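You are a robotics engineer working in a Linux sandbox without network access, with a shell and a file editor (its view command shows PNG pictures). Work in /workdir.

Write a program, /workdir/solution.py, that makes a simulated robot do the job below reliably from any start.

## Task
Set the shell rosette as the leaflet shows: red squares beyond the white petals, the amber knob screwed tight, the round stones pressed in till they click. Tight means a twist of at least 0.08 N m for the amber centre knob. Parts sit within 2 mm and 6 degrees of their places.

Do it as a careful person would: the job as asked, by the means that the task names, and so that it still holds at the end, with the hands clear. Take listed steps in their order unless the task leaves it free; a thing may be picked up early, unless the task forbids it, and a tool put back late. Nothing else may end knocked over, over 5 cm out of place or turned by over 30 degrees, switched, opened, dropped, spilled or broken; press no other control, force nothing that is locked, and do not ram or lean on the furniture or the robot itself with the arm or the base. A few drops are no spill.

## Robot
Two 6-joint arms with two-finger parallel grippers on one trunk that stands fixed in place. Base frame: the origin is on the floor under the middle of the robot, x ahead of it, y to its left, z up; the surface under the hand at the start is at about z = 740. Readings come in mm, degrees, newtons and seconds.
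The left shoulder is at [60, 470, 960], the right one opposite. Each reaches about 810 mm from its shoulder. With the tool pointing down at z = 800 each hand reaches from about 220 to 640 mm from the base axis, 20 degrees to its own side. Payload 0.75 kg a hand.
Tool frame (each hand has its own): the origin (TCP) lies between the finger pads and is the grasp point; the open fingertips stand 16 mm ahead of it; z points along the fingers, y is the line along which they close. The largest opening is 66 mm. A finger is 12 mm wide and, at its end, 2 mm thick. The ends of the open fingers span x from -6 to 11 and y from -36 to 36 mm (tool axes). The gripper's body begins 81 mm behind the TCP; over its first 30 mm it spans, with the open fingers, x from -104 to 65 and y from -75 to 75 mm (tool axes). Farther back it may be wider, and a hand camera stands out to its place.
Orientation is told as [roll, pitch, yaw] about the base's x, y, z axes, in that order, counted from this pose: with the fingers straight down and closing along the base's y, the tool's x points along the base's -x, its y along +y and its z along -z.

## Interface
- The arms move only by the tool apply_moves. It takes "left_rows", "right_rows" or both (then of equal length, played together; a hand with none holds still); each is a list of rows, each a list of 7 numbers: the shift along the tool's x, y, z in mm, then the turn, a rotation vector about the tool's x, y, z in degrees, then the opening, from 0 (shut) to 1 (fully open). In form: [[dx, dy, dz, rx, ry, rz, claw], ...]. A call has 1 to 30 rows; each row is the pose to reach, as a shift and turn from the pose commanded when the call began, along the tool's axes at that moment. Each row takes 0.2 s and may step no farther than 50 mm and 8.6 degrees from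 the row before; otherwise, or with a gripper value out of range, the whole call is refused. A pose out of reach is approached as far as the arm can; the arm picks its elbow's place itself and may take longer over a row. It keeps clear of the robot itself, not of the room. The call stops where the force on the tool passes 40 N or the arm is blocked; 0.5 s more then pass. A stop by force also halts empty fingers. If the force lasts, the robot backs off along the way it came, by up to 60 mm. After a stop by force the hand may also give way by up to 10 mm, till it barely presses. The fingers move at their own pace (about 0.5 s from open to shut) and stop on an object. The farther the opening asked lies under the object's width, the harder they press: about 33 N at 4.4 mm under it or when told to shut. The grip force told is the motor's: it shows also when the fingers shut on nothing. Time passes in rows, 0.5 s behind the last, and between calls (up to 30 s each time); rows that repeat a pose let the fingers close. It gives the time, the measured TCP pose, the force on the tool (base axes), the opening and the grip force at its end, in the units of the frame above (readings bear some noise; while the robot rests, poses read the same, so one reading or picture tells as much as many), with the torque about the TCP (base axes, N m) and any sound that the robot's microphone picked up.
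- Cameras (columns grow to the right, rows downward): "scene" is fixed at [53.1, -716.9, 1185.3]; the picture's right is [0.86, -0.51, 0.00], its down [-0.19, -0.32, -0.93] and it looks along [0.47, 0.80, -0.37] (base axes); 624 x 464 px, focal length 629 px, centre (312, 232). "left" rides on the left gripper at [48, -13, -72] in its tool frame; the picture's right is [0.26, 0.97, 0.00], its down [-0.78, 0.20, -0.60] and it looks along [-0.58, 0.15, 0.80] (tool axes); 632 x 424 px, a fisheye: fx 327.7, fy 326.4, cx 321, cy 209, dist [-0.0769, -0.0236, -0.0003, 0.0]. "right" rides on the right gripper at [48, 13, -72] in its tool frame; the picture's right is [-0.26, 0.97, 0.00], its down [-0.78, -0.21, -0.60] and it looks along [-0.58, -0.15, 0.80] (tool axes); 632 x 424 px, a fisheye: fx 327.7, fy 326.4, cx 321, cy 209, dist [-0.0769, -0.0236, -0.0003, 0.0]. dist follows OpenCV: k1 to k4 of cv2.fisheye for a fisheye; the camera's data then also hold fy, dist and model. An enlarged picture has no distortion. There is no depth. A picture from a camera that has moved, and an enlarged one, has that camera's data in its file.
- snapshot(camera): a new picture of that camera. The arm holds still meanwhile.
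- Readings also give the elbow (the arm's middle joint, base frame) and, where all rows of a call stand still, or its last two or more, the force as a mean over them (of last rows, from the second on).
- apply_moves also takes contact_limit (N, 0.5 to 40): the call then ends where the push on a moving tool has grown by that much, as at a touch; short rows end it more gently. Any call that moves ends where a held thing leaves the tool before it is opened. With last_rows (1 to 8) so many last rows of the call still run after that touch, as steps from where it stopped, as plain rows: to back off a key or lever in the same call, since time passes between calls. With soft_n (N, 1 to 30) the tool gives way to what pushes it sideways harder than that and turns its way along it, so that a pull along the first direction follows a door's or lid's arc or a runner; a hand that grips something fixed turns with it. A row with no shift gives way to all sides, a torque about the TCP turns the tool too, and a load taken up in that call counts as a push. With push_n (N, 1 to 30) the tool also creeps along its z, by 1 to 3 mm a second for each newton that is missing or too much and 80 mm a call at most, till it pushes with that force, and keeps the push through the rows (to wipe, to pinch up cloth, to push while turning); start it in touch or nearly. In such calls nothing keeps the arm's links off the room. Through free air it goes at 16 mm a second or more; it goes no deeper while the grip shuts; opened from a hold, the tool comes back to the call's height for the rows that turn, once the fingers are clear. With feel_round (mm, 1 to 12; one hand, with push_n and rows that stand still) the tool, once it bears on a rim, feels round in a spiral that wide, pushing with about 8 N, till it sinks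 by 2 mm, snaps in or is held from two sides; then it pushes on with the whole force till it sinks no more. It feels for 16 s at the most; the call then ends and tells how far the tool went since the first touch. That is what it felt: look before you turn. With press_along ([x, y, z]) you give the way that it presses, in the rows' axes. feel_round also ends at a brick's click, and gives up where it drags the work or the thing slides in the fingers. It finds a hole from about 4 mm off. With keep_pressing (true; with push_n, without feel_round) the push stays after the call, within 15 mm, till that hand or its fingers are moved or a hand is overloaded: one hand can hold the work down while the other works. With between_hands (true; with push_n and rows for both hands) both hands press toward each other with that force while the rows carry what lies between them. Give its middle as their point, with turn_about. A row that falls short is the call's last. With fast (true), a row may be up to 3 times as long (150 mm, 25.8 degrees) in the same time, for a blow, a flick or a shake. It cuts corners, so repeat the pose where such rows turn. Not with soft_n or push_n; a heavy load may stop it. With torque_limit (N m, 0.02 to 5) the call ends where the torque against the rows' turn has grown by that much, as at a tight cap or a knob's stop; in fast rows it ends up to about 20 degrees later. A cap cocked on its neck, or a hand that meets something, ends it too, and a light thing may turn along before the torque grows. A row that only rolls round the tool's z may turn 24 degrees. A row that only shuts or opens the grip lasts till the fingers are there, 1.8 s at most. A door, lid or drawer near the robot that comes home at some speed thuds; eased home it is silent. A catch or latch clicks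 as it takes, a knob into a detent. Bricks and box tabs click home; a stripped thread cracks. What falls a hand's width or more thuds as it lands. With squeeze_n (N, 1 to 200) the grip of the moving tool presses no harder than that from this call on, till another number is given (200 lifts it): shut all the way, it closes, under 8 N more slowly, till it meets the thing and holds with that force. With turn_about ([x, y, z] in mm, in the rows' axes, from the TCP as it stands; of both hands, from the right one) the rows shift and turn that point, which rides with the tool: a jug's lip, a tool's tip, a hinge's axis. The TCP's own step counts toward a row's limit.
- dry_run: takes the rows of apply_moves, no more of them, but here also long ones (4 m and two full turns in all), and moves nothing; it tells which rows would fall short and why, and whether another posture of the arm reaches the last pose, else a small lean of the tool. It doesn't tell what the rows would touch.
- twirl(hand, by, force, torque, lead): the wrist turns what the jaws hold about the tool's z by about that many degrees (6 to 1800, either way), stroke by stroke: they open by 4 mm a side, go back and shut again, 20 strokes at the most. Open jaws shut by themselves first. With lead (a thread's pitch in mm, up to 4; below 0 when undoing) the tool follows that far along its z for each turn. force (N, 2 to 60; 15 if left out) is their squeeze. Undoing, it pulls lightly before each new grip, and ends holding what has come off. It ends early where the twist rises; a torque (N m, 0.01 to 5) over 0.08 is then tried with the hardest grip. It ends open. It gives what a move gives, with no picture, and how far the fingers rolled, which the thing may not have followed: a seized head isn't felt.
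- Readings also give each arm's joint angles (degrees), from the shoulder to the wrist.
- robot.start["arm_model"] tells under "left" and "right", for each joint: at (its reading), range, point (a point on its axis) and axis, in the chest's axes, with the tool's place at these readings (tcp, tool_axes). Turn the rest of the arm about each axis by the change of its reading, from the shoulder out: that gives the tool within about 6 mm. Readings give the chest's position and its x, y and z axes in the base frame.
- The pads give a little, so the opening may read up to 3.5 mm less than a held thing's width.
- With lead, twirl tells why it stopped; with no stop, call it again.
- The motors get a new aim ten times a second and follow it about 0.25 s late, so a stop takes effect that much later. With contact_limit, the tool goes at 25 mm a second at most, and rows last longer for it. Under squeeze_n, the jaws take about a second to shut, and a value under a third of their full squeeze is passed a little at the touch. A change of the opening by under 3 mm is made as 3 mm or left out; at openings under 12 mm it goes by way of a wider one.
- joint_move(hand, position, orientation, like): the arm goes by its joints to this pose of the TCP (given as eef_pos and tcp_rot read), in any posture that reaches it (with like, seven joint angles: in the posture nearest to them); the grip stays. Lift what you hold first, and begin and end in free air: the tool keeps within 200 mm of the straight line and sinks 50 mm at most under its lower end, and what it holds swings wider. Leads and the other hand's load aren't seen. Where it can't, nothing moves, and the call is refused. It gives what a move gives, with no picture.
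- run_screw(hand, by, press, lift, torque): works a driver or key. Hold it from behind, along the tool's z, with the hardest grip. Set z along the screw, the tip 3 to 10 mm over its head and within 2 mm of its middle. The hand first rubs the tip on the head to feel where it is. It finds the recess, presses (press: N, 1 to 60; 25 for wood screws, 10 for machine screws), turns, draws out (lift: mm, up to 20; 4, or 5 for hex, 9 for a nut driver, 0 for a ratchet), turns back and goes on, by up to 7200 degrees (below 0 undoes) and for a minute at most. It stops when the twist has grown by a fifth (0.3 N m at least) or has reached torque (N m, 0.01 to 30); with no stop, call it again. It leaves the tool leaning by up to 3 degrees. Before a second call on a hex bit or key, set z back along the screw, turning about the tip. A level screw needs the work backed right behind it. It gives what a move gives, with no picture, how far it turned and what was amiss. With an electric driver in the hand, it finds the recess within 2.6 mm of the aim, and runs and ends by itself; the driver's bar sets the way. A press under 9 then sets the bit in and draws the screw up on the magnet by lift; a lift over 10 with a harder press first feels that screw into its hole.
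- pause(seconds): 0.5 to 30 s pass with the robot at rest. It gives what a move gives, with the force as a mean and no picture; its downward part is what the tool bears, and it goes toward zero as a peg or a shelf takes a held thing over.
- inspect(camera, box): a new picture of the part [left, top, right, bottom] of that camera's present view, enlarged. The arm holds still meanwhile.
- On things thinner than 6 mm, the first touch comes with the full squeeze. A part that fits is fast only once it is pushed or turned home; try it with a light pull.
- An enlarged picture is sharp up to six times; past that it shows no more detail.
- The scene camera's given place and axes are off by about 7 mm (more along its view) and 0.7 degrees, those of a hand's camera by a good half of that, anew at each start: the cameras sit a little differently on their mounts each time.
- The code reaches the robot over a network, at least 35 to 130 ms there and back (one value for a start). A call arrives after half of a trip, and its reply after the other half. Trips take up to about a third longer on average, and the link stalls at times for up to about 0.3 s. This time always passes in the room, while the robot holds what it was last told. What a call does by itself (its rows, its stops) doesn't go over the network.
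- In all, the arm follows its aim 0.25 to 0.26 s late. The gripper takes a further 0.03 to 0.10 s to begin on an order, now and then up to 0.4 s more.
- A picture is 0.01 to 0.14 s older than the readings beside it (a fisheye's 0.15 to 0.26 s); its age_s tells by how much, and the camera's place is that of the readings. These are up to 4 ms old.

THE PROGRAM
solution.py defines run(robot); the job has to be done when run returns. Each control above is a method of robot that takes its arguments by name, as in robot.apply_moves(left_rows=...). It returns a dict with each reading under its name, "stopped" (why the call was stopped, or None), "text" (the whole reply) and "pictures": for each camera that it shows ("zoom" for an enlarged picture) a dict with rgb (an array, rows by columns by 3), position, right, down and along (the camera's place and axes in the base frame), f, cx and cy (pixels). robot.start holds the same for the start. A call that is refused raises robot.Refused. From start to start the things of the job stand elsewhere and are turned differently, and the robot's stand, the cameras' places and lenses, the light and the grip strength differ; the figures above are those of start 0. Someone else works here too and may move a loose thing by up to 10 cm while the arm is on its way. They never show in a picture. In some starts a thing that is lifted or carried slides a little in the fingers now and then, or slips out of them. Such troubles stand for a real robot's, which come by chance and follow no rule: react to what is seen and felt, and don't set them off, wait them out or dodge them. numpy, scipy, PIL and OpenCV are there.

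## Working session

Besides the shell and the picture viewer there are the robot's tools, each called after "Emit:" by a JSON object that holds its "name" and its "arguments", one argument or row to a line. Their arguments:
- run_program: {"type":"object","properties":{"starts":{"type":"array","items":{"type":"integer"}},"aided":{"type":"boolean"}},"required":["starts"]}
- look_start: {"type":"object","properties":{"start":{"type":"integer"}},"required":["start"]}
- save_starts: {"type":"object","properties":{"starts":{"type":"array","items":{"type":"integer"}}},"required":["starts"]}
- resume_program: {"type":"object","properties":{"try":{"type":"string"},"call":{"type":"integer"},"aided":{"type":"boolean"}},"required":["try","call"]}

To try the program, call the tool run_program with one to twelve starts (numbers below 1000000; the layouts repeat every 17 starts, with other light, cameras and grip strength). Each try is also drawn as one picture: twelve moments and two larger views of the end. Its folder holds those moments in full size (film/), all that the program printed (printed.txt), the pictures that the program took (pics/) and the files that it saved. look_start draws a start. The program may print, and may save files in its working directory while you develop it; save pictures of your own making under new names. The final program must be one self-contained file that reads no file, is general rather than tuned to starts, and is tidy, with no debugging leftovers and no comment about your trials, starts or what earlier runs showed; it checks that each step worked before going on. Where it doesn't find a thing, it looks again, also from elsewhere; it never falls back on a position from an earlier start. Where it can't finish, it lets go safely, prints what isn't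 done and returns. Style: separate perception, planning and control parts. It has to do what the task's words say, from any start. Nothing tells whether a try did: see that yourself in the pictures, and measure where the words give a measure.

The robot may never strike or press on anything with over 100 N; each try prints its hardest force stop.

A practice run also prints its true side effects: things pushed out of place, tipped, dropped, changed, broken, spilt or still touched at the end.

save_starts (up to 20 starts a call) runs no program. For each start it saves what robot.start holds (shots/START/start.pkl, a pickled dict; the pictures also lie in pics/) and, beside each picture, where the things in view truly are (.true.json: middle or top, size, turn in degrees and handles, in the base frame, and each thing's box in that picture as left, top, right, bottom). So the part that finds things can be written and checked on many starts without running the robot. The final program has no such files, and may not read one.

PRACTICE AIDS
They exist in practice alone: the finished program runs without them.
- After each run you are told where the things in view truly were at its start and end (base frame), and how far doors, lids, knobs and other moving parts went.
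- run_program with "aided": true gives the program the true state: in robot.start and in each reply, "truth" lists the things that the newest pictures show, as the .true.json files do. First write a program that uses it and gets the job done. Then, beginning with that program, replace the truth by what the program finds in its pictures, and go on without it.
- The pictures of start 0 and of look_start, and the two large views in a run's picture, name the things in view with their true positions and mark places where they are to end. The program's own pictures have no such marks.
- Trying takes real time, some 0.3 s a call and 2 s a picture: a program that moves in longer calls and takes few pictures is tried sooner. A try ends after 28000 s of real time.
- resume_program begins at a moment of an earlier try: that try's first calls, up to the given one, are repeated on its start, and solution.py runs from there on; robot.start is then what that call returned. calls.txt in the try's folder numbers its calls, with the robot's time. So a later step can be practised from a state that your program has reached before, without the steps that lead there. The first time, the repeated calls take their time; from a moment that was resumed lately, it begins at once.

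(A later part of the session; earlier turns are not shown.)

```bash
cd /workdir; cat src/f_control.py src/g_scout.py
```

```text
from e_planning import *
# ======================================================================================
# Control: one arm with its hand and camera
# ======================================================================================


class Setback(Exception):
    """A step didn't work out; the bench has to be looked at again."""


class GiveUp(Exception):
    """The job can't be carried on."""


class Link:
    """The robot, its newest readings, and how many clicks it has heard."""

    def __init__(self, robot):
        self.robot, self.state, self.clicks = robot, robot.start, 0

    def call(self, name, **arguments):
        try:
            reply = getattr(self.robot, name)(**arguments)
        except self.robot.Refused as refusal:
            raise Setback(f"the robot refused a call: {refusal}") from None
        if "left_eef_pos" in reply:
            self.state = reply
        heard = str(reply.get("heard"))
        self.clicks += "snap" in heard or "click" in heard
        if reply.get("heard") or reply.get("stopped"): trace("!!", reply.get("heard"), (reply.get("stopped") or "")[:90])
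        return reply


class Arm:
    """Moves to true poses: it undoes the joints' reading errors and leads them by their friction."""

    ALL, SHOULDER, WRIST = np.ones(6, bool), np.arange(6) == 1, np.arange(6) > 2
    STIFFNESS = np.array([2.2, 4.6, 4.0, 0.6, 0.65, 0.2])  # N m per degree

    def __init__(self, link, name):
        start = link.robot.start
        self.link, self.name, self.side = link, name, 1 if name == "left" else -1
        self.kinematics = Kinematics(start["arm_model"][name], np.array(start["chest position"]))
        self.lens = start["pictures"][name]
        self.mount = inv(self.reading()) @ camera_pose(self.lens)
        self.errors, self.mat, self.finger_edges = np.zeros(15), None, np.zeros((2, 0, 3))
        self.opening, self.load, self.last_read = FULL_GAP, None, (None, None)
        self.sense, self.trim = np.ones(6), np.zeros((2, 6))
        self.lose_aim()

    def value(self, key):
        return self.link.state[f"{self.name}_{key}"]

    def gap(self):
        return self.value("finger_gap")

    def reading(self):
        roll, pitch, yaw = self.value("tcp_rot")
        return frame(about(2, yaw) @ about(1, pitch) @ about(0, roll) @ DOWN, self.value("eef_pos"))

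    def read(self):
        """The joints' readings, made finer with the help of the tool's."""
        if self.last_read[0] is not self.link.state:
            joints = self.kinematics.joints(self.reading())
            told = np.delete(self.value("joint angles"), 2) * np.where([1, 0, 0, 1, 0, 1], -self.side, 1)
            slopes = self.kinematics.slopes(joints)
            self.last_read = self.link.state, joints + np.linalg.solve(slopes.T @ slopes + np.eye(6), told - joints)
        return self.last_read[1]

    @property
    def eye(self):
        return nudged(self.mount, self.errors[6:12])

    def joints(self):
        return self.read() + self.errors[:6]

    def pose_at(self, joints):
        return shifted(self.kinematics.pose(joints), self.errors[12:])

    def joints_for(self, pose):
        return self.kinematics.joints(shifted(pose, -self.errors[12:]))

    def pose(self):
        return self.pose_at(self.joints())

    def points(self):
        """Points all over the hand and on what it holds, in the tool's frame."""
        if self.load is None:
            return hand_points(max(self.gap(), self.opening))
        return np.vstack([hand_points(self.gap()), put(inv(self.load.grasp), self.load.part.shape.corners[::5])])

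    def lead(self, joints, sense):
        """How far the aim has to stand off for the joints to arrive here, moving in that sense."""
        reach = norm((self.kinematics.links(joints)[1] - self.kinematics.shoulder)[:2])
        rising = np.array([0.14, np.interp(reach, [300, 600], [0, -0.42]), 0.07, 0.13, 0.1, 0.12])
        falling = np.array([-0.12, np.interp(reach, [150, 600], [-0.9, -3.1]), -0.65, -0.17, -0.22, -0.08])
        rising, falling = rising + self.trim[1], falling + self.trim[0]
        return (rising + falling + sense * (rising - falling)) / 2

    def lose_aim(self):
        self.aim, self.synced = self.read() + self.lead(self.read(), 0), False

    def sync(self):
        """Tells the motors an absolute aim, so that it is known again. Only in free air."""
        self.lose_aim()
        pose = self.kinematics.pose(self.aim)
        m = pose[:3, :3] @ DOWN
        angles = np.degrees([np.arctan2(m[2, 1], m[2, 2]), -np.arcsin(m[2, 0]), np.arctan2(m[1, 0], m[0, 0])])
        self.link.call("joint_move", hand=self.name, position=pose[:3, 3].tolist(),
                       orientation=angles.tolist(), like=self.value("joint angles"))
        self.synced = True

    def send(self, aims, **options):
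        """Plays a list of joint aims, one row each; False when the robot stopped short."""
        poses = self.kinematics.pose(np.array(aims))
        while len(poses):
            steps = inv(self.kinematics.pose(self.aim)) @ poses[:30]
            rows = np.array([np.r_[step[:3, 3], rotvec(step), self.opening / FULL_GAP] for step in steps])
            rows = rows[:np.argmax(np.r_[norm(rows[:, 3:6]) > 120, True])]
            reply = self.link.call("apply_moves", **{self.name + "_rows": rows.tolist()}, **options)
            if reply["stopped"]:
                self.lose_aim()
                return False
            self.aim, poses = self.kinematics.joints(poses[len(rows) - 1]), poses[len(rows):]
        return True

    def sweep(self, aims, pace, **options):
        """Takes the aim through some joint places, in rows of at most pace mm, and rests it at the last."""
        rows = [self.aim]
        for aim in aims:
            probe = self.kinematics.pose(np.linspace(rows[-1], aim, 9))
            moves = np.array([offset(a, b) for a, b in zip(probe, probe[1:])])
            count = np.ceil(8 * max(norm(moves[:, :3]).max() / pace, norm(moves[:, 3:]).max() / 8, 0.01))
            rows += list(np.linspace(rows[-1], aim, int(count) + 1)[1:])
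        return self.send(rows[1:] + rows[-1:], **options)

    def follow(self, path, pace=40.0, moving=ALL, bias=0, **options):
        """Takes some or all of the joints through a list of true places; long moves refine their lead."""
        aims, here, run = [], self.joints(), np.zeros(6)
        for goal in path:
            change = (goal - here) * moving
            self.sense = np.where(np.abs(change) > 0.02, np.sign(change), self.sense)
            run = np.where(run * self.sense > 0, run, 0) + change
            aims.append(np.where(moving, goal - self.errors[:6] + self.lead(goal, self.sense) + bias, self.aim))
            here = goal
        done = self.sweep(aims, pace, **options)
        if done and self.synced:
            self.trim[(self.sense > 0) * 1, range(6)] += 0.3 * np.clip(here - self.joints(), -0.4, 0.4) * (np.abs(run) > 1.2)
            self.trim = np.clip(self.trim, -0.8, 0.8)
        return done

    def glide(self, goal, pace=8.0):
        """Goes to a pose along a straight line."""
        start = self.pose()
        change = offset(start, goal)
        count = int(np.ceil(max(norm(change[:3]) / 12, norm(change[3:]) / 6, 0.01)))
        return self.follow([self.joints_for(nudged(start, change * k / count)) for k in range(1, count + 1)], pace)

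    def miss(self, goal):
        """Where the fingertips are, counted from where a pose would have them."""
        return put(self.pose(), TIP) - put(goal, TIP)

    def posture_near(self, goal):
        """Joints that bring the fingertips to a goal close by, with the coarse waist and elbow at rest."""
        joints, fine, tip = self.joints(), self.SHOULDER | self.WRIST, frame(place=TIP)
        weights = np.repeat([1, 0.3], 3)
        for _ in range(2):
            slopes = weights[:, None] * self.kinematics.slopes(joints, TIP)[:, fine]
            joints[fine] += np.linalg.lstsq(slopes, weights * offset(self.pose_at(joints) @ tip, goal @ tip))[0]
        return joints

    def settle(self, goal, tolerance, leeway, rise=0.0, tries=6):
        """Lines the fingertips up so that the shoulder alone would take them to a goal, rise mm below."""
        bias = np.zeros(6)
        for attempt in range(tries + 1):
            miss, arc = self.miss(goal), self.kinematics.slopes(self.joints(), TIP)[:3, 1]
            astray = abs(miss[2] - rise) > leeway
            if not astray and norm(miss - arc * miss[2] / arc[2]) < tolerance:
                trace("settled", attempt, miss - arc * miss[2] / arc[2], miss[2] - rise)
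                return True
            joints = self.posture_near(goal) + self.SHOULDER * rise / arc[2]
            moving = self.WRIST | self.SHOULDER * astray
            if attempt == tries or not self.follow([joints], 8, moving, bias):
                trace("unsettled", miss - arc * miss[2] / arc[2], miss[2] - rise)
                return False
            bias += 0.6 * moving * np.clip(joints - self.joints(), -0.3, 0.3)

    def lower(self, depth):
        """Lowers the fingertips with the shoulder alone, till they touch or are that much deeper."""
        joints = self.joints()
        return self.follow([joints - self.SHOULDER * depth / self.kinematics.slopes(joints, TIP)[2, 1]], 4, self.SHOULDER)

    def push(self, force):
        """Bears on what the fingertips touch with about this force, in newtons along the base's axes."""
        torques = np.degrees(self.kinematics.slopes(self.read(), TIP)[:3].T @ force) / 1000
        sense = np.clip(3 * torques / self.STIFFNESS, -1, 1)
        return self.sweep([self.read() + self.lead(self.read(), sense) + torques / self.STIFFNESS], 5)

    def roll(self, angle, **options):
        """Turns the wrist alone to an angle."""
        return self.sweep([np.r_[self.aim[:5], angle - self.errors[5]]], 40, **options)

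    def grip(self, opening):
        self.opening = min(opening, FULL_GAP)
        return self.send([self.aim] * 4)

    def lens_pixels(self, points):
        """Places of base frame points in the hand camera's fisheye picture."""
        local = put(inv(self.pose() @ self.eye), points)
        radius = norm(local[..., :2]) + 1e-9
        angle = np.minimum(np.arctan2(radius, local[..., 2]), 1.3)
        bent = angle * np.polyval(np.r_[self.lens["dist"][::-1], 1], angle ** 2)
        scale = np.array([self.lens["f"], self.lens["fy"]])
        return [self.lens["cx"], self.lens["cy"]] + scale * local[..., :2] * (bent / radius)[..., None]

    def look(self, points=None, margin=10):
        """An enlarged picture that holds the given points, or the camera's widest plain view."""
        height, width = self.lens["rgb"].shape[:2]
        low, high = np.array([width - height, 0]) / 2, np.array([width + height, 2 * height]) / 2
        if points is not None:
            pixels = self.lens_pixels(points)
            side = np.clip(np.ptp(pixels, axis=0).max() + 2 * margin, 100, height)
            low = np.clip((pixels.min(0) + pixels.max(0) - side) / 2, [70, 0], [width - 70 - side, height - side])
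            high = low + side
        box = [int(round(v)) for v in (*low, *high)]
        return View(self.link.call("inspect", camera=self.name, box=box)["pictures"]["zoom"], self)
from f_control import *
# ======================================================================================
# Looking about: moves made for the sake of a picture
# ======================================================================================


class Scout:
    """Carries the hand cameras about and keeps the picture of the bench up to date."""

    def __init__(self, arms, bench):
        self.arms, self.bench = arms, bench
        self.active = None

    def travel(self, arm, joints, margin):
        """Takes an arm to a posture, after the other one has made room; False if it was stopped."""
        if self.active not in (arm, None):
            self.park(self.active)
        self.active = arm
        for pace in (40, 20):
            if not arm.synced and self.bench.room(arm.pose(), arm.points()) > 10:
                arm.sync()
            if arm.follow(route(self.bench, arm, joints, arm.points(), margin), pace if arm.load is None else 20):
                return True
            if arm.load is not None:
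                break
            arm.glide(shifted(arm.pose(), 25 * EZ))
        return False

    def park(self, arm):
        self.active = arm
        home = frame(tool_axes(-10 * arm.side), [290, 480 * arm.side, 930])
        self.travel(arm, arm.joints_for(home), 50)
        self.active = None

    def nearest_arm(self, place):
        return min(self.arms, key=lambda arm: norm(place - arm.kinematics.shoulder) - 60 * (arm is self.active))

    def face(self, arm, target, distances, margin, wish=lambda joints, lines: 6 * lines[:, 2], least_steep=0.5):
        """Goes to the best viewpoint on a target; wish(joints, lines) adds to their costs."""
        joints, lines, costs = viewpoints(self.bench, arm, target, distances, margin, least_steep)
        if not len(joints):
            return False
        if arm.load is None:
            arm.opening = FULL_GAP
        return self.travel(arm, joints[np.argmin(costs + wish(joints, lines))], min(margin, 60))

    def trace_rims(self, view, guess, extra=()):
        """The plaque's pose in a camera's frame, near a guess, or None. Extra parts may hide some rims."""
        bodies = [put(part.seat, part.shape.corners) for part in self.bench.parts if part.seat is not None]
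        covers = [put(guess, np.c_[body[:, :2], np.maximum(body[:, 2], 0)]) for body in bodies]
        local = trace_plaque(view, guess, covers + [put(inv(view.pose), body) for body in extra])
        upright = local is not None and angle_between((view.pose @ local)[:3, 2], EZ) < (4 if self.bench.charted else 12)
        return local if upright else None

    def sight_plaque(self, arm, sure, extra=()):
        """A picture of the plaque from where the arm is, and its pose in that camera (or None)."""
        guess = self.bench.plaque
        if sure:
            view = arm.look(put(guess, RIM), 20)
            local = self.trace_rims(view, inv(view.pose) @ guess, extra)
            if local is not None:
                return view, local
        view = arm.look()
        scales = (1,) if sure or self.bench.charted else (0.9, 0.95, 1, 1.05, 1.1)
        for reach in (40, 140):
            local = search_plaque(view, inv(view.pose) @ guess, reach, range(-30, 30, 3), scales)
            if local is not None:
                rough = view.pose @ local
                close = arm.look(put(rough, RIM), 25)
                local = search_plaque(close, inv(close.pose) @ rough, 15, (-2, 0, 2), (0.97, 1, 1.03))
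                local = None if local is None else self.trace_rims(close, local, extra)
                if local is not None:
                    return close, local
        return view, None

    def calibrate_arms(self):
        """Looks at the plaque from many sides with each arm, and fits the arms' errors to that."""
        sightings, views, bench = [], [], self.bench
        for arm in self.arms:
            arm.sync()
            self.park(arm)
        for arm in self.arms:
            visited, own = [], []

            def wish(joints, lines):
                novelty = np.min([norm((joints - q) * [3, 2, 2, 1.5, 1.5, 0.6]) for q in visited or [999]], 0)
                return -novelty / 15 if own else 8 * lines[:, 2] - np.minimum(novelty, 80) / 15

            while len(own) < 10 and len(visited) < 20:
                distances, margin = ([170, 220], 50) if own else ([280], 90)
                self.face(arm, bench.plaque[:3, 3], distances, margin, wish, 0.65)
                visited.append(arm.joints())
                view, local = self.sight_plaque(arm, len(own) >= 2)
                if local is not None:
                    own.append(view)
                    sightings.append((arm, view.read, local))
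                    calibrate(self.arms, sightings)
                    view.refresh()
                    bench.plaque = flat_pose(view.pose @ local, RIM_Z)
            if len(own) < 5:
                raise GiveUp(f"the {arm.name} hand's camera doesn't find the plaque")
            for view in own:
                view.refresh()
            arm.mat = mat_colour(own, bench.plaque)
            edges = []
            self.face(arm, bench.plaque[:3, 3] + [-90, 140 * arm.side, -25], [170], 40, lambda _, lines: lines[:, 2])
            for gap in (12, 40, FULL_GAP):
                arm.grip(gap)
                edges.append(finger_edges(arm.look(put(arm.pose(), [[0, y * (gap / 2 + 8), 5] for y in (-1, 1)]))))
            arm.finger_edges = [np.vstack(values) for values in zip(*edges)]
            misfit = calibrate(self.arms, sightings)
            trace("calibrated", arm.name, len(own), len(visited), misfit, arm.errors)
            for x, y in (-170, 50), (-130, 240), (40, 280):
                if self.face(arm, np.r_[bench.plaque[:2, 3] + [x, y * arm.side], MAT_Z], [270], 70):
                    views.append(arm.look())
            views += own
        for view in views:
            view.refresh()
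        bench.plaque = flat_pose(own[-1].pose @ sightings[-1][2], RIM_Z)
        return views

    def survey(self):
        """Calibrates the arms, and finds the plaque, the mat, the leaflet and the parts."""
        views, bench = self.calibrate_arms(), self.bench
        places, tints = chart(views)
        bench.mat, bench.mat_half = find_mat(places, tints, bench.plaque)
        bench.leaflet, bench.leaflet_half = find_leaflet(places, tints, bench.mat, bench.mat_half)
        bench.home, bench.charted = bench.plaque[:3, 3].copy(), True
        self.take_stock([view for view in views if view.focal < 300], False)

    def take_stock(self, views, on_plaque=True):
        """Adds the parts that these pictures show and that aren't known yet."""
        bench, groups = self.bench, []
        spots = [spot for view in views for spot in spot_parts(view, bench.plaque)]
        for colour, place, worth in sorted(spots, key=lambda spot: -spot[2]):
            known = [part for part in bench.parts + bench.phantoms if part.colour == colour]
            if (bench.off_leaflet(place) < 0 or bench.off_mat(place) > 160 or not on_plaque and bench.off_plaque(place) < 0
                    or any(norm(part.place - place) < 20 for part in known)):
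                continue
            group = next((g for g in groups if g[0].colour == colour and norm(g[0].place - place) < 22), None)
            if group is None:
                groups.append([Part(colour, place), worth])
            else:
                group[1] += worth
        for part, _ in sorted(groups, key=lambda group: -group[1]):
            if len(bench.loose(part.colour)) < len(bench.free_seats(part.colour)):
                bench.parts.append(part)
                trace("stock", part.colour, part.place, _)

    def search(self, colour):
        """Looks all over the bench for a missing part, first where it was lost."""
        bench = self.bench
        lost = bench.lost.get(colour, bench.plaque[:3, 3])
        x, y = grid([-150, 0, 130], [-320, -160, 0, 160, 320])
        spots = sorted(put(bench.mat, np.c_[x, y, 0 * x]), key=lambda spot: norm(spot - lost))
        for spot in [lost, *spots]:
            arm = self.nearest_arm(spot)
            if self.face(arm, spot, [230, 270], 60):
                self.take_stock([arm.look()])
            if bench.loose(colour):
                return
        bench.phantoms = []
        raise Setback(f"a {colour} {SHAPES[colour].name} is nowhere to be seen")

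    def check_plaque(self, view, extra=()):
        """The plaque's pose as one picture has it; the bench is brought up to date."""
        guess = inv(view.pose) @ self.bench.plaque
        local = self.trace_rims(view, guess, extra)
        if local is None:
            guess = search_plaque(view, guess, 16, range(-12, 13, 3), (1,))
            local = None if guess is None else self.trace_rims(view, guess, extra)
        if local is None:
            raise Setback("the plaque isn't where it was seen")
        trace("plaque", offset(self.bench.plaque, view.pose @ local))
        self.bench.move_plaque(flat_pose(view.pose @ local, RIM_Z))
        return view.pose @ local

    def find_plaque(self, arm):
        """Looks for the plaque from above, wherever it may have got to; gives the picture and its pose there."""
        bench, used = self.bench, []

        def wish(joints, lines):
            return 5 * lines[:, 2] - np.minimum(np.min([norm(joints - q) for q in used or [999]], 0), 60) / 15

        for distance in (190, 240, 280, 280):
            self.face(arm, bench.plaque[:3, 3], [distance], distance / 4, wish)
            used.append(arm.joints())
            view, local = self.sight_plaque(arm, len(used) == 1)
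            if local is not None:
                seen = max(view.pose @ local @ frame(about(2, np.array([0, 60, -60, 120, -120, 180]))),
                           key=lambda pose: sum(shows_colour(view, part.colour, pose @ part.seat)
                                                for part in bench.parts if part.seat is not None))
                pose = flat_pose(seen, RIM_Z)
                trace("found plaque", offset(bench.plaque, pose))
                if norm((pose - bench.plaque)[:3, 3]) > 15:
                    bench.home += (pose - bench.plaque)[:3, 3]
                bench.move_plaque(pose)
                return view, seen
        raise Setback("the plaque is nowhere to be seen")

    def measure(self, part):
        """Finds out from close by how a loose part lies; False if it has to stay a guess, or unknown."""
        bench, arm = self.bench, self.nearest_arm(part.place)
        part.pose, views, used = None, [], []

        def wish(joints, lines):
            slant = np.abs(angle_between(lines, -EZ) - 38) / 6
            novelty = np.min([angle_between(lines, line) for line in used] or [90], 0)
            before = np.array([part.place - share * lines for share in (25, 45, 70)])
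            clear = np.minimum(bench.off_ground(before), bench.off_parts(before, part)).min(0)
            return slant - np.minimum(novelty, 60) / 12 + 3 * (clear < 8) + part.tries * np.sin(part.tries * joints[:, 5])

        for _ in range(4):
            if not self.face(arm, part.place, [135, 170], 14, wish):
                break
            views.insert(0, arm.look(part.place + CUBE * (part.shape.radius + 4), 4))
            used.append(unit(part.place - views[0].pose[:3, 3]))
            patch = colour_patch(views[0], part.colour, part.place, 35)
            if patch is None:
                trace("measure: no patch")
                if len(views) == 1 and len(used) > 1:
                    bench.lose(part)
                    raise Setback(f"a {part.colour} {part.shape.name} isn't where it was seen")
                views = []
                continue
            pose, share, lead = locate_part(views[:3], part.colour, part.place, bench.levels(part.place),
                                            bench.floor(part.place))
            trace("measure", part.colour, len(views), share, lead, *(() if pose is None else (pose[:3, 3], pose[2, :3], part.shape.lean(pose))))
            if share < 0.45:
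                if part.pose is None:
                    part.place = views[0].on_level(patch.mean(0), part.place[2])
                views = views[:int(share > 0.3)]
                continue
            part.lies_at(pose)
            if len(views) > 2 or lead > 0.12 and (len(views) > 1 or part.shape.lean(pose) < 4):
                return True
        return False
```

```bash
cd /workdir; cat src/h_hands.py src/i_job.py
```

```text
from g_scout import *
# ======================================================================================
# Handling: picking, putting down, seating, screwing, pressing and dragging
# ======================================================================================


class Hands:
    """Carries out single moves, and checks each of them."""

    HOVER, STROKE, TIGHT = 24.0, 156.0, 0.19
    DITHER = np.array([0, 0, 1, 1, 1, 1])[:, None] * about(2, 90.0 * np.arange(6))[..., 0]

    def __init__(self, scout):
        self.scout, self.bench = scout, scout.bench

    def hover(self, arm, tool):
        """Goes to a place just above a tool pose."""
        goal = shifted(tool, self.HOVER * EZ)
        if arm.load is None:
            arm.opening = FULL_GAP
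        if not self.scout.travel(arm, arm.joints_for(goal), 16) or norm(arm.miss(goal)) > 15:
            raise Setback("the arm was stopped on its way")

    def rise(self, arm):
        return arm.glide(shifted(arm.pose(), self.HOVER * EZ))

    def close_on(self, arm, tool, width, spare=SPARE):
        """Comes down round a thing and grips it."""
        arm.opening = width + spare
        arm.glide(shifted(tool, 12 * EZ))
        arm.settle(shifted(tool, 12 * EZ), 1.8, 6, tries=2)
        arm.settle(tool, 0.9, 1.4)
        if norm(arm.miss(tool)) > 3.5:
            raise Setback("the fingers don't get down round their aim")
        arm.grip(0)
        trace("shut", arm.gap(), width, arm.miss(tool))
        if not max(width - 5.5, 1.5) < arm.gap() < width + 2.5:
            raise Setback("the fingers didn't close as they should")

    def let_go(self, arm, spare=SPARE):
        """Opens the fingers a little, and takes them clear."""
        arm.grip(arm.gap() + 1.5 + spare)
        if arm.load is not None:
            arm.load.part.held, arm.load = False, None
        self.rise(arm)

    def pick(self, move):
        arm, part = move.arm, move.part
        self.hover(arm, part.pose @ move.grasp)
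        view = arm.look(part.place + CUBE * part.shape.radius, 4)
        pose, share = refit_part(view, part.colour, part.pose, np.diag([0.02, 0.02, 0.3, 4, 4, 0.02]),
                                 self.bench.floor(part.place))
        trace("pick refit", offset(part.pose, pose), share)
        if share < 0.35 or part.shape.apart(part.pose, pose) > 6:
            raise Setback(f"a {part.colour} {part.shape.name} doesn't lie as it was seen")
        part.lies_at(frame(part.pose[:3, :3], pose[:3, 3]) if part.shape.folds > 4 else pose)
        self.close_on(arm, part.pose @ move.grasp, move.width)
        move.grasp = inv(part.pose) @ arm.pose()
        move.grasp[:3, 3] += move.grasp[:3, 1] * centring(part.shape, move.grasp)
        arm.load, part.held = move, True
        if not self.rise(arm):
            raise Setback(f"a {part.colour} {part.shape.name} slipped from the fingers")

    def look_at_load(self, move, points=np.zeros((0, 3))):
        """A picture of the held part, and the part's corners; its place in the fingers is brought up to date."""
        arm, part = move.arm, move.part
        view = arm.look(np.vstack([put(arm.pose() @ inv(move.grasp), part.shape.corners), points]), 12)
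        guess, axes = view.tool @ inv(move.grasp), np.kron(np.eye(2), view.tool[:3, :3])
        pose, share = refit_part(view, part.colour, guess, axes @ np.diag([0.02, 0.5, 0.05, 2, 0.01, 1]) @ axes.T)
        if part.shape.folds > 4:
            pose = pose @ frame(about(2, rotvec(inv(pose) @ guess)[2]))
        trace("in hand", axes.T @ offset(guess, pose), share)
        if share > 0.35:
            move.grasp = inv(pose) @ view.tool
        elif move.seat is not None:
            raise Setback(f"a {part.colour} {part.shape.name} sits badly in the fingers")
        return view, put(pose, part.shape.corners)

    def put_down(self, move):
        arm, part = move.arm, move.part
        self.hover(arm, move.drop)
        self.look_at_load(move)
        lowest = min(put(move.drop @ inv(move.grasp), part.shape.corners)[:, 2].min(),
                     put(move.drop, hand_points(move.width))[:, 2].min())
        tool = shifted(move.drop, (MAT_Z - lowest) * EZ)
        arm.glide(shifted(tool, 4 * EZ), 6)
        for _ in range(2):
            if arm.miss(tool)[2] > 1.2:
                arm.lower(arm.miss(tool)[2] + 1)
        trace("down", arm.miss(tool))
        part.place, part.pose = put(arm.pose() @ inv(move.grasp), part.shape.middle), None
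        self.let_go(arm)

    def insert(self, move):
        """Brings the held part into its setting, or the knob on its stud, and keeps hold of it."""
        arm, part, bench = move.arm, move.part, self.bench
        entry = STUD_HEIGHT if part.shape is KNOB else RIM_HEIGHT
        self.hover(arm, bench.plaque @ move.seat @ move.grasp)
        for aside in self.DITHER:
            view, body = self.look_at_load(move, put(bench.plaque @ move.seat, CUBE * [42, 42, 0]))
            plaque = self.scout.check_plaque(view, [body])
            tool = frame((bench.plaque @ move.seat)[:3, :3], (plaque @ move.seat)[:3, 3] + aside) @ move.grasp
            if not np.isfinite(grasp_costs(bench, arm, part, tool[None], move.width - 4, -3.5, 8)[0]):
                raise Setback(f"a {part.colour} {part.shape.name} can't be set as it is held")
            if arm.miss(tool)[2] > entry + 9:
                arm.glide(shifted(tool, (entry + 5) * EZ))
            arm.settle(shifted(tool, (entry - 1.5) * EZ), 0.6, 3, rise=5.5)
            arm.lower(arm.miss(tool)[2] - entry + RIM_HEIGHT + 2)
            trace("lowered", arm.miss(tool), arm.value("ft_force")[2], tool)
            if arm.miss(tool)[2] > entry - 2.5:
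                arm.push(np.r_[np.clip(-1.3 * arm.miss(tool)[:2], -2, 2), -4])
                trace("pushed", arm.miss(tool), arm.value("ft_force")[2], tool)
            if arm.gap() < move.width - 6:
                raise Setback(f"a {part.colour} {part.shape.name} slipped from the fingers")
            if arm.miss(tool)[2] < entry - 1.1:
                return
            arm.glide(shifted(tool, (entry + 6) * EZ))
        raise Setback(f"a {part.colour} {part.shape.name} doesn't go in")

    def set_stone(self, move):
        arm, part = move.arm, move.part
        clicks = arm.link.clicks
        self.insert(move)
        part.seat, part.fast, part.presses = move.seat, part.shape is ROUND and arm.link.clicks > clicks, 0
        part.lies_at(self.bench.plaque @ part.seat)
        self.let_go(arm, SPARE - 4)

    def check_stone(self, part, view):
        """Makes sure that a stone sits in its setting; one that doesn't counts as loose again."""
        if not sits_well(view, part.colour, self.scout.check_plaque(view) @ part.seat):
            part.seat, part.pose, part.fast = None, None, False
            raise Setback(f"a {part.colour} {part.shape.name} doesn't sit in its setting")

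    def press(self, move):
        """Presses on a stone with the shut fingertips: a round one till it clicks, others lightly home."""
        arm, part = move.arm, move.part
        self.hover(arm, part.pose @ move.grasp)
        self.check_stone(part, arm.look(put(part.pose, CUBE * [42, 42, 8]), 4))
        clicks, snaps = arm.link.clicks, part.shape is ROUND
        part.presses += 1
        arm.grip(0)
        for aside in self.DITHER[part.presses::2]:
            tool = shifted(part.pose @ move.grasp, 1.5 * aside)
            arm.glide(shifted(tool, 7 * EZ))
            arm.settle(tool, 1.0, 3.5, rise=6)
            arm.lower(arm.miss(tool)[2] + 1)
            trace("touch", arm.miss(tool), arm.value("ft_force")[2], tool)
            for force in (10, 16, 20 + 2 * part.presses) if snaps else (5,):
                free = arm.push(-force * EZ)
                trace("press", force, arm.miss(tool), arm.value("ft_force")[2], tool)
                part.fast = arm.link.clicks > clicks if snaps else arm.miss(tool)[2] < 1.8
                if part.fast or not free or norm(arm.miss(tool)[:2]) > 5:
                    break
            if part.fast:
                break
            arm.push(0 * EZ)
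        self.rise(arm)
        if not part.fast:
            if part.presses > 1 and not snaps:
                part.seat, part.pose = None, None
            raise Setback(f"a {part.colour} {part.shape.name} doesn't go home")

    def start_knob(self, move):
        """Puts the knob on its stud and gives it its first turn."""
        arm, twins = move.arm, move.seat @ KNOB.twins
        rolls = arm.joints_for(self.bench.plaque @ twins @ move.grasp)[:, 5]
        move.seat = twins[np.abs(rolls + self.STROKE - 10).argmin()]
        self.insert(move)
        move.part.seat = move.seat
        move.part.lies_at(self.bench.plaque @ move.seat)
        self.turn_knob(arm, self.STROKE)

    def twist(self, arm):
        """The torque against screwing in, with the wrist's own friction (about 0.05 N m) in it."""
        return arm.value("moment")[2]

    def turn_knob(self, arm, roll, force=5.5):
        """One stroke; bearing down keeps the plaque from turning along. True if the twist has ended it."""
        arm.push(-force * EZ)
        for angle in np.linspace(arm.joints()[5], roll, 4)[1:]:
            stiff = not arm.roll(angle, torque_limit=0.15 if roll > 0 else 0.6) or self.twist(arm) > self.TIGHT
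            trace("stroke", arm.joints()[5], self.twist(arm) * 1000, arm.gap(), arm.value("ft_force"), arm.value("eef_pos"))
            if stiff:
                break
        arm.push(0 * EZ)
        self.let_go(arm)
        return stiff

    def take_knob(self, arm, knob, roll):
        """Grips the knob on its stud with the wrist at an angle; gives how high it still stands."""
        self.hover(arm, knob_grip(self.bench, arm, roll))
        view = arm.look(put(self.bench.plaque, CUBE * [48, 48, 8]), 4)
        height = knob_height(view, self.scout.check_plaque(view))
        if height is None:
            self.bench.lose(knob)
            raise Setback("the knob doesn't stand on its stud")
        self.close_on(arm, knob_grip(self.bench, arm, roll), KNOB_WIDTH)
        return height

    def tighten(self, arm):
        """Turns the gripped knob on in small steps, and lets go of it under the full twist."""
        arm.push(-9 * EZ)
        start, hits = arm.joints()[5], 0
        for step in range(1, 12):
            if not arm.roll(start + 3 * step):
                break
            hits += self.twist(arm) > self.TIGHT
            trace("tighten", arm.joints()[5], self.twist(arm) * 1000, arm.gap())
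            if hits == 2:
                break
        self.let_go(arm)
        return hits == 2

    def screw(self, arm, knob):
        """Screws the knob down, stroke by stroke, and tightens it."""
        for _ in range(12):
            height = self.take_knob(arm, knob, -self.STROKE)
            if self.turn_knob(arm, self.STROKE, 8 if height < 2.2 else 5.5):
                height = self.take_knob(arm, knob, 0)
                if self.tighten(arm):
                    if height < 2.8:
                        knob.fast = True
                        return
                    self.take_knob(arm, knob, self.STROKE)
                    self.turn_knob(arm, -self.STROKE)
        raise Setback("the knob doesn't come tight")

    def drag(self, move, shift):
        """Slides the plaque over the mat, by its knob or its stud."""
        arm, bench = move.arm, self.bench
        self.hover(arm, bench.plaque @ move.grasp)
        self.scout.check_plaque(arm.look(put(bench.plaque, CUBE * [55, 55, 0]), 4))
        tool = bench.plaque @ move.grasp
        self.close_on(arm, tool, move.width, SPARE - 3)
        before = arm.miss(tool)
        goal = shifted(tool, before * [1, 1, 0] + shift)
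        if arm.glide(goal) and norm(arm.miss(goal)[:2]) > 3:
            arm.glide(shifted(goal, np.clip(-arm.miss(goal), -15, 15) * [1, 1, 0]))
        arm.push(0 * EZ)
        trace("dragged", arm.miss(shifted(tool, shift)), arm.gap(), arm.value("ft_force"))
        bench.move_plaque(shifted(bench.plaque, (arm.miss(tool) - before) * [1, 1, 0]))
        self.let_go(arm, SPARE - 3)
        arm.grip(FULL_GAP)
        self.scout.check_plaque(arm.look(put(bench.plaque, CUBE * [55, 55, 0]), 4))

    def stand_clear(self, arm):
        """After a setback: frees the hand, and puts down what it still holds."""
        move = arm.load
        if move is not None and arm.gap() < move.width - 7:
            move.part.place = put(arm.pose(), TIP)
            move.part.place[2] = MAT_Z
            self.bench.lose(move.part)
            arm.load = move = None
        low = self.bench.room(arm.pose(), arm.points()) < 10
        if move is None:
            if low:
                self.let_go(arm, SPARE - 4)
            return
        if low:
            self.rise(arm)
        self.scout.find_plaque(arm)
        move.seat, move.drop = None, plan_drop(self.bench, move)
        if move.drop is None:
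            raise GiveUp("there is no room to put a part down")
        self.put_down(move)
from h_hands import *
# ======================================================================================
# The job: what comes next
# ======================================================================================


class Job:
    """Works through the leaflet's steps, one move at a time, on what is known of the bench."""

    TEAMS = {"amber": ("amber", "white", "pink"), "white": ("white", "pink"), "pink": ("pink",),
             "teal": ("teal",), "red": ("red", "blue"), "blue": ("blue",)}
    MOST_STEPS, MOST_SETBACKS = 200, 45

    def __init__(self, robot):
        link = Link(robot)
        self.arms, self.bench = [Arm(link, name) for name in ("left", "right")], Bench()
        self.scout = Scout(self.arms, self.bench)
        self.hands = Hands(self.scout)
        self.done = False

    def unfastened(self, most_presses=99):
        return [part for part in self.bench.parts if part.seat is not None and not part.fast and part.presses < most_presses]

    def work(self):
        setbacks, shaken = 0, False
        for _ in range(self.MOST_STEPS):
            try:
                if shaken:
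                    self.recover()
                    shaken = False
                self.step()
            except Setback as setback:
                print(f"Setback: {setback}.")
                trace("SETBACK", setback)
                setbacks, shaken = setbacks + 1, True
            if self.done or setbacks > self.MOST_SETBACKS:
                return

    def recover(self):
        if self.scout.active is not None:
            self.hands.stand_clear(self.scout.active)
        self.scout.find_plaque(self.scout.nearest_arm(self.bench.plaque[:3, 3]))

    def step(self):
        bench = self.bench
        colours = [colour for colour in SHAPES if bench.free_seats(colour)]
        checkpoint(self.scout)
        if self.unfastened(4):
            self.fasten(self.unfastened(4)[0])
        elif colours:
            if not bench.loose(colours[0]):
                self.scout.search(colours[0])
            elif self.in_reach(bench.loose(*self.TEAMS[colours[0]])):
                self.carry(min(bench.loose(colours[0]), key=self.effort), bench.free_seats(colours[0]))
        elif norm(bench.home - bench.plaque[:3, 3]) < 20 or not self.slide(bench.home - bench.plaque[:3, 3]):
            self.look_over()

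    def effort(self, part):
        """Parts that have given trouble come last, and those lying close to the hand first."""
        hand = (self.scout.active or self.arms[0]).pose()[:3, 3]
        return 300 * part.tries + norm(part.place - hand)

    def in_reach(self, parts):
        """True if the plaque lies well for these parts; else one move is made to get it there."""
        bench = self.bench
        shift = plan_station(bench, self.arms, parts)
        if not shift.any():
            return True
        trace("station", shift)
        in_the_way = [part for part in bench.loose() if part.tries < 3 and bench.off_plaque(part.place) > 0
                      and swept_distance(bench, shift, part.place) < part.shape.radius + 4]
        if in_the_way:
            self.carry(min(in_the_way, key=self.effort), [], shift)
            return False
        return not self.slide(shift)

    def slide(self, shift):
        """Drags the plaque by a shift, or by as much of it as one arm can; False if none can."""
        knob = next((part for part in self.bench.parts if part.seat is not None and part.shape is KNOB), None)
        for share in (1, 0.8, 0.6, 0.4):
            move = plan_drag(self.bench, self.arms, share * shift, knob)
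            if move is not None and share * norm(shift) > 5:
                trace("==== drag", share * shift, move.arm.name, angle_between(move.grasp[:3, 2], -EZ))
                self.hands.drag(move, share * shift)
                return True
        return False

    def carry(self, part, seats, swept=np.zeros(3)):
        """Takes a part to one of some seats or a stage nearer to it; without seats, out of the way."""
        bench = self.bench
        trace("====", part.colour, part.place, part.tries, len(seats))
        part.tries += 1
        sure = self.scout.measure(part)
        if part.pose is None:
            part.doubts += 1
            if part.doubts > 1:
                bench.lose(part)
                bench.phantoms.append(part)
            raise Setback(f"it isn't clear how a {part.colour} {part.shape.name} lies")
        part.doubts = 0
        move = plan_move(bench, self.arms, part, seats, swept) if sure and part.tries % 6 else None
        move = move or plan_move(bench, self.arms, part, [], swept, roughly=True)
        if move is None:
            neighbours = [other for other in bench.loose() if other is not part and other.tries <= part.tries
                          and norm(other.place - part.place) < 60]
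            if not neighbours:
                raise Setback(f"there is no way to grip a {part.colour} {part.shape.name}")
            return self.carry(min(neighbours, key=lambda other: norm(other.place - part.place)), [])
        trace("plan", move.arm.name, move.seat is not None, "tilt", angle_between((part.pose @ move.grasp)[:3, 2], -EZ),
              angle_between((move.drop if move.seat is None else bench.plaque @ move.seat @ move.grasp)[:3, 2], -EZ))
        self.hands.pick(move)
        if move.seat is None:
            self.hands.put_down(move)
        elif part.shape is KNOB:
            self.hands.start_knob(move)
        else:
            self.hands.set_stone(move)

    def fasten(self, part):
        """Screws the knob tight, or presses a stone home."""
        if part.shape is KNOB:
            if self.in_reach([]):
                centre = self.bench.plaque[:3, 3]
                self.hands.screw(min(self.arms, key=lambda arm: norm(centre - arm.kinematics.shoulder)), part)
            return
        move = plan_press(self.bench, self.arms, part)
        if move is not None:
            trace("==== press", move.arm.name, angle_between(move.grasp[:3, 2], -EZ))
            self.hands.press(move)
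        elif self.in_reach([]):
            part.presses += 1
            raise Setback(f"a {part.colour} {part.shape.name} can't be reached to press it")

    def look_over(self):
        """The last look at the whole rosette; whatever seems amiss is checked from close by."""
        scout = self.scout
        view, plaque = scout.find_plaque(scout.nearest_arm(self.bench.plaque[:3, 3]))
        for part in self.bench.parts:
            if part.shape is not KNOB and not sits_well(view, part.colour, plaque @ part.seat):
                arm = scout.nearest_arm(part.place)
                scout.face(arm, part.place, [135, 170], 14)
                self.hands.check_stone(part, arm.look(put(part.pose, CUBE * [42, 42, 8]), 4))
        self.done = True

    def finish(self):
        """Lets go, takes the hands clear, and tells what is left to do."""
        for arm in sorted(self.arms, key=lambda arm: arm is not self.scout.active):
            try:
                self.hands.stand_clear(arm)
            except (Setback, GiveUp):
                self.hands.let_go(arm)
            self.scout.park(arm)
        missing = [f"{len(self.bench.free_seats(colour))} {colour} to set" for colour in SHAPES if self.bench.free_seats(colour)]
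        missing += [f"a {part.colour} {part.shape.name} to fasten" for part in self.unfastened()]
        print("The rosette is set." if self.done and not missing else "Not done: " + (", ".join(missing) or "the last check") + ".")


def run(robot):
    job = Job(robot)
    try:
        job.scout.survey()
        job.work()
    except (Setback, GiveUp) as reason:
        print(f"Stopping: {reason}.")
    finally:
        job.finish()
```

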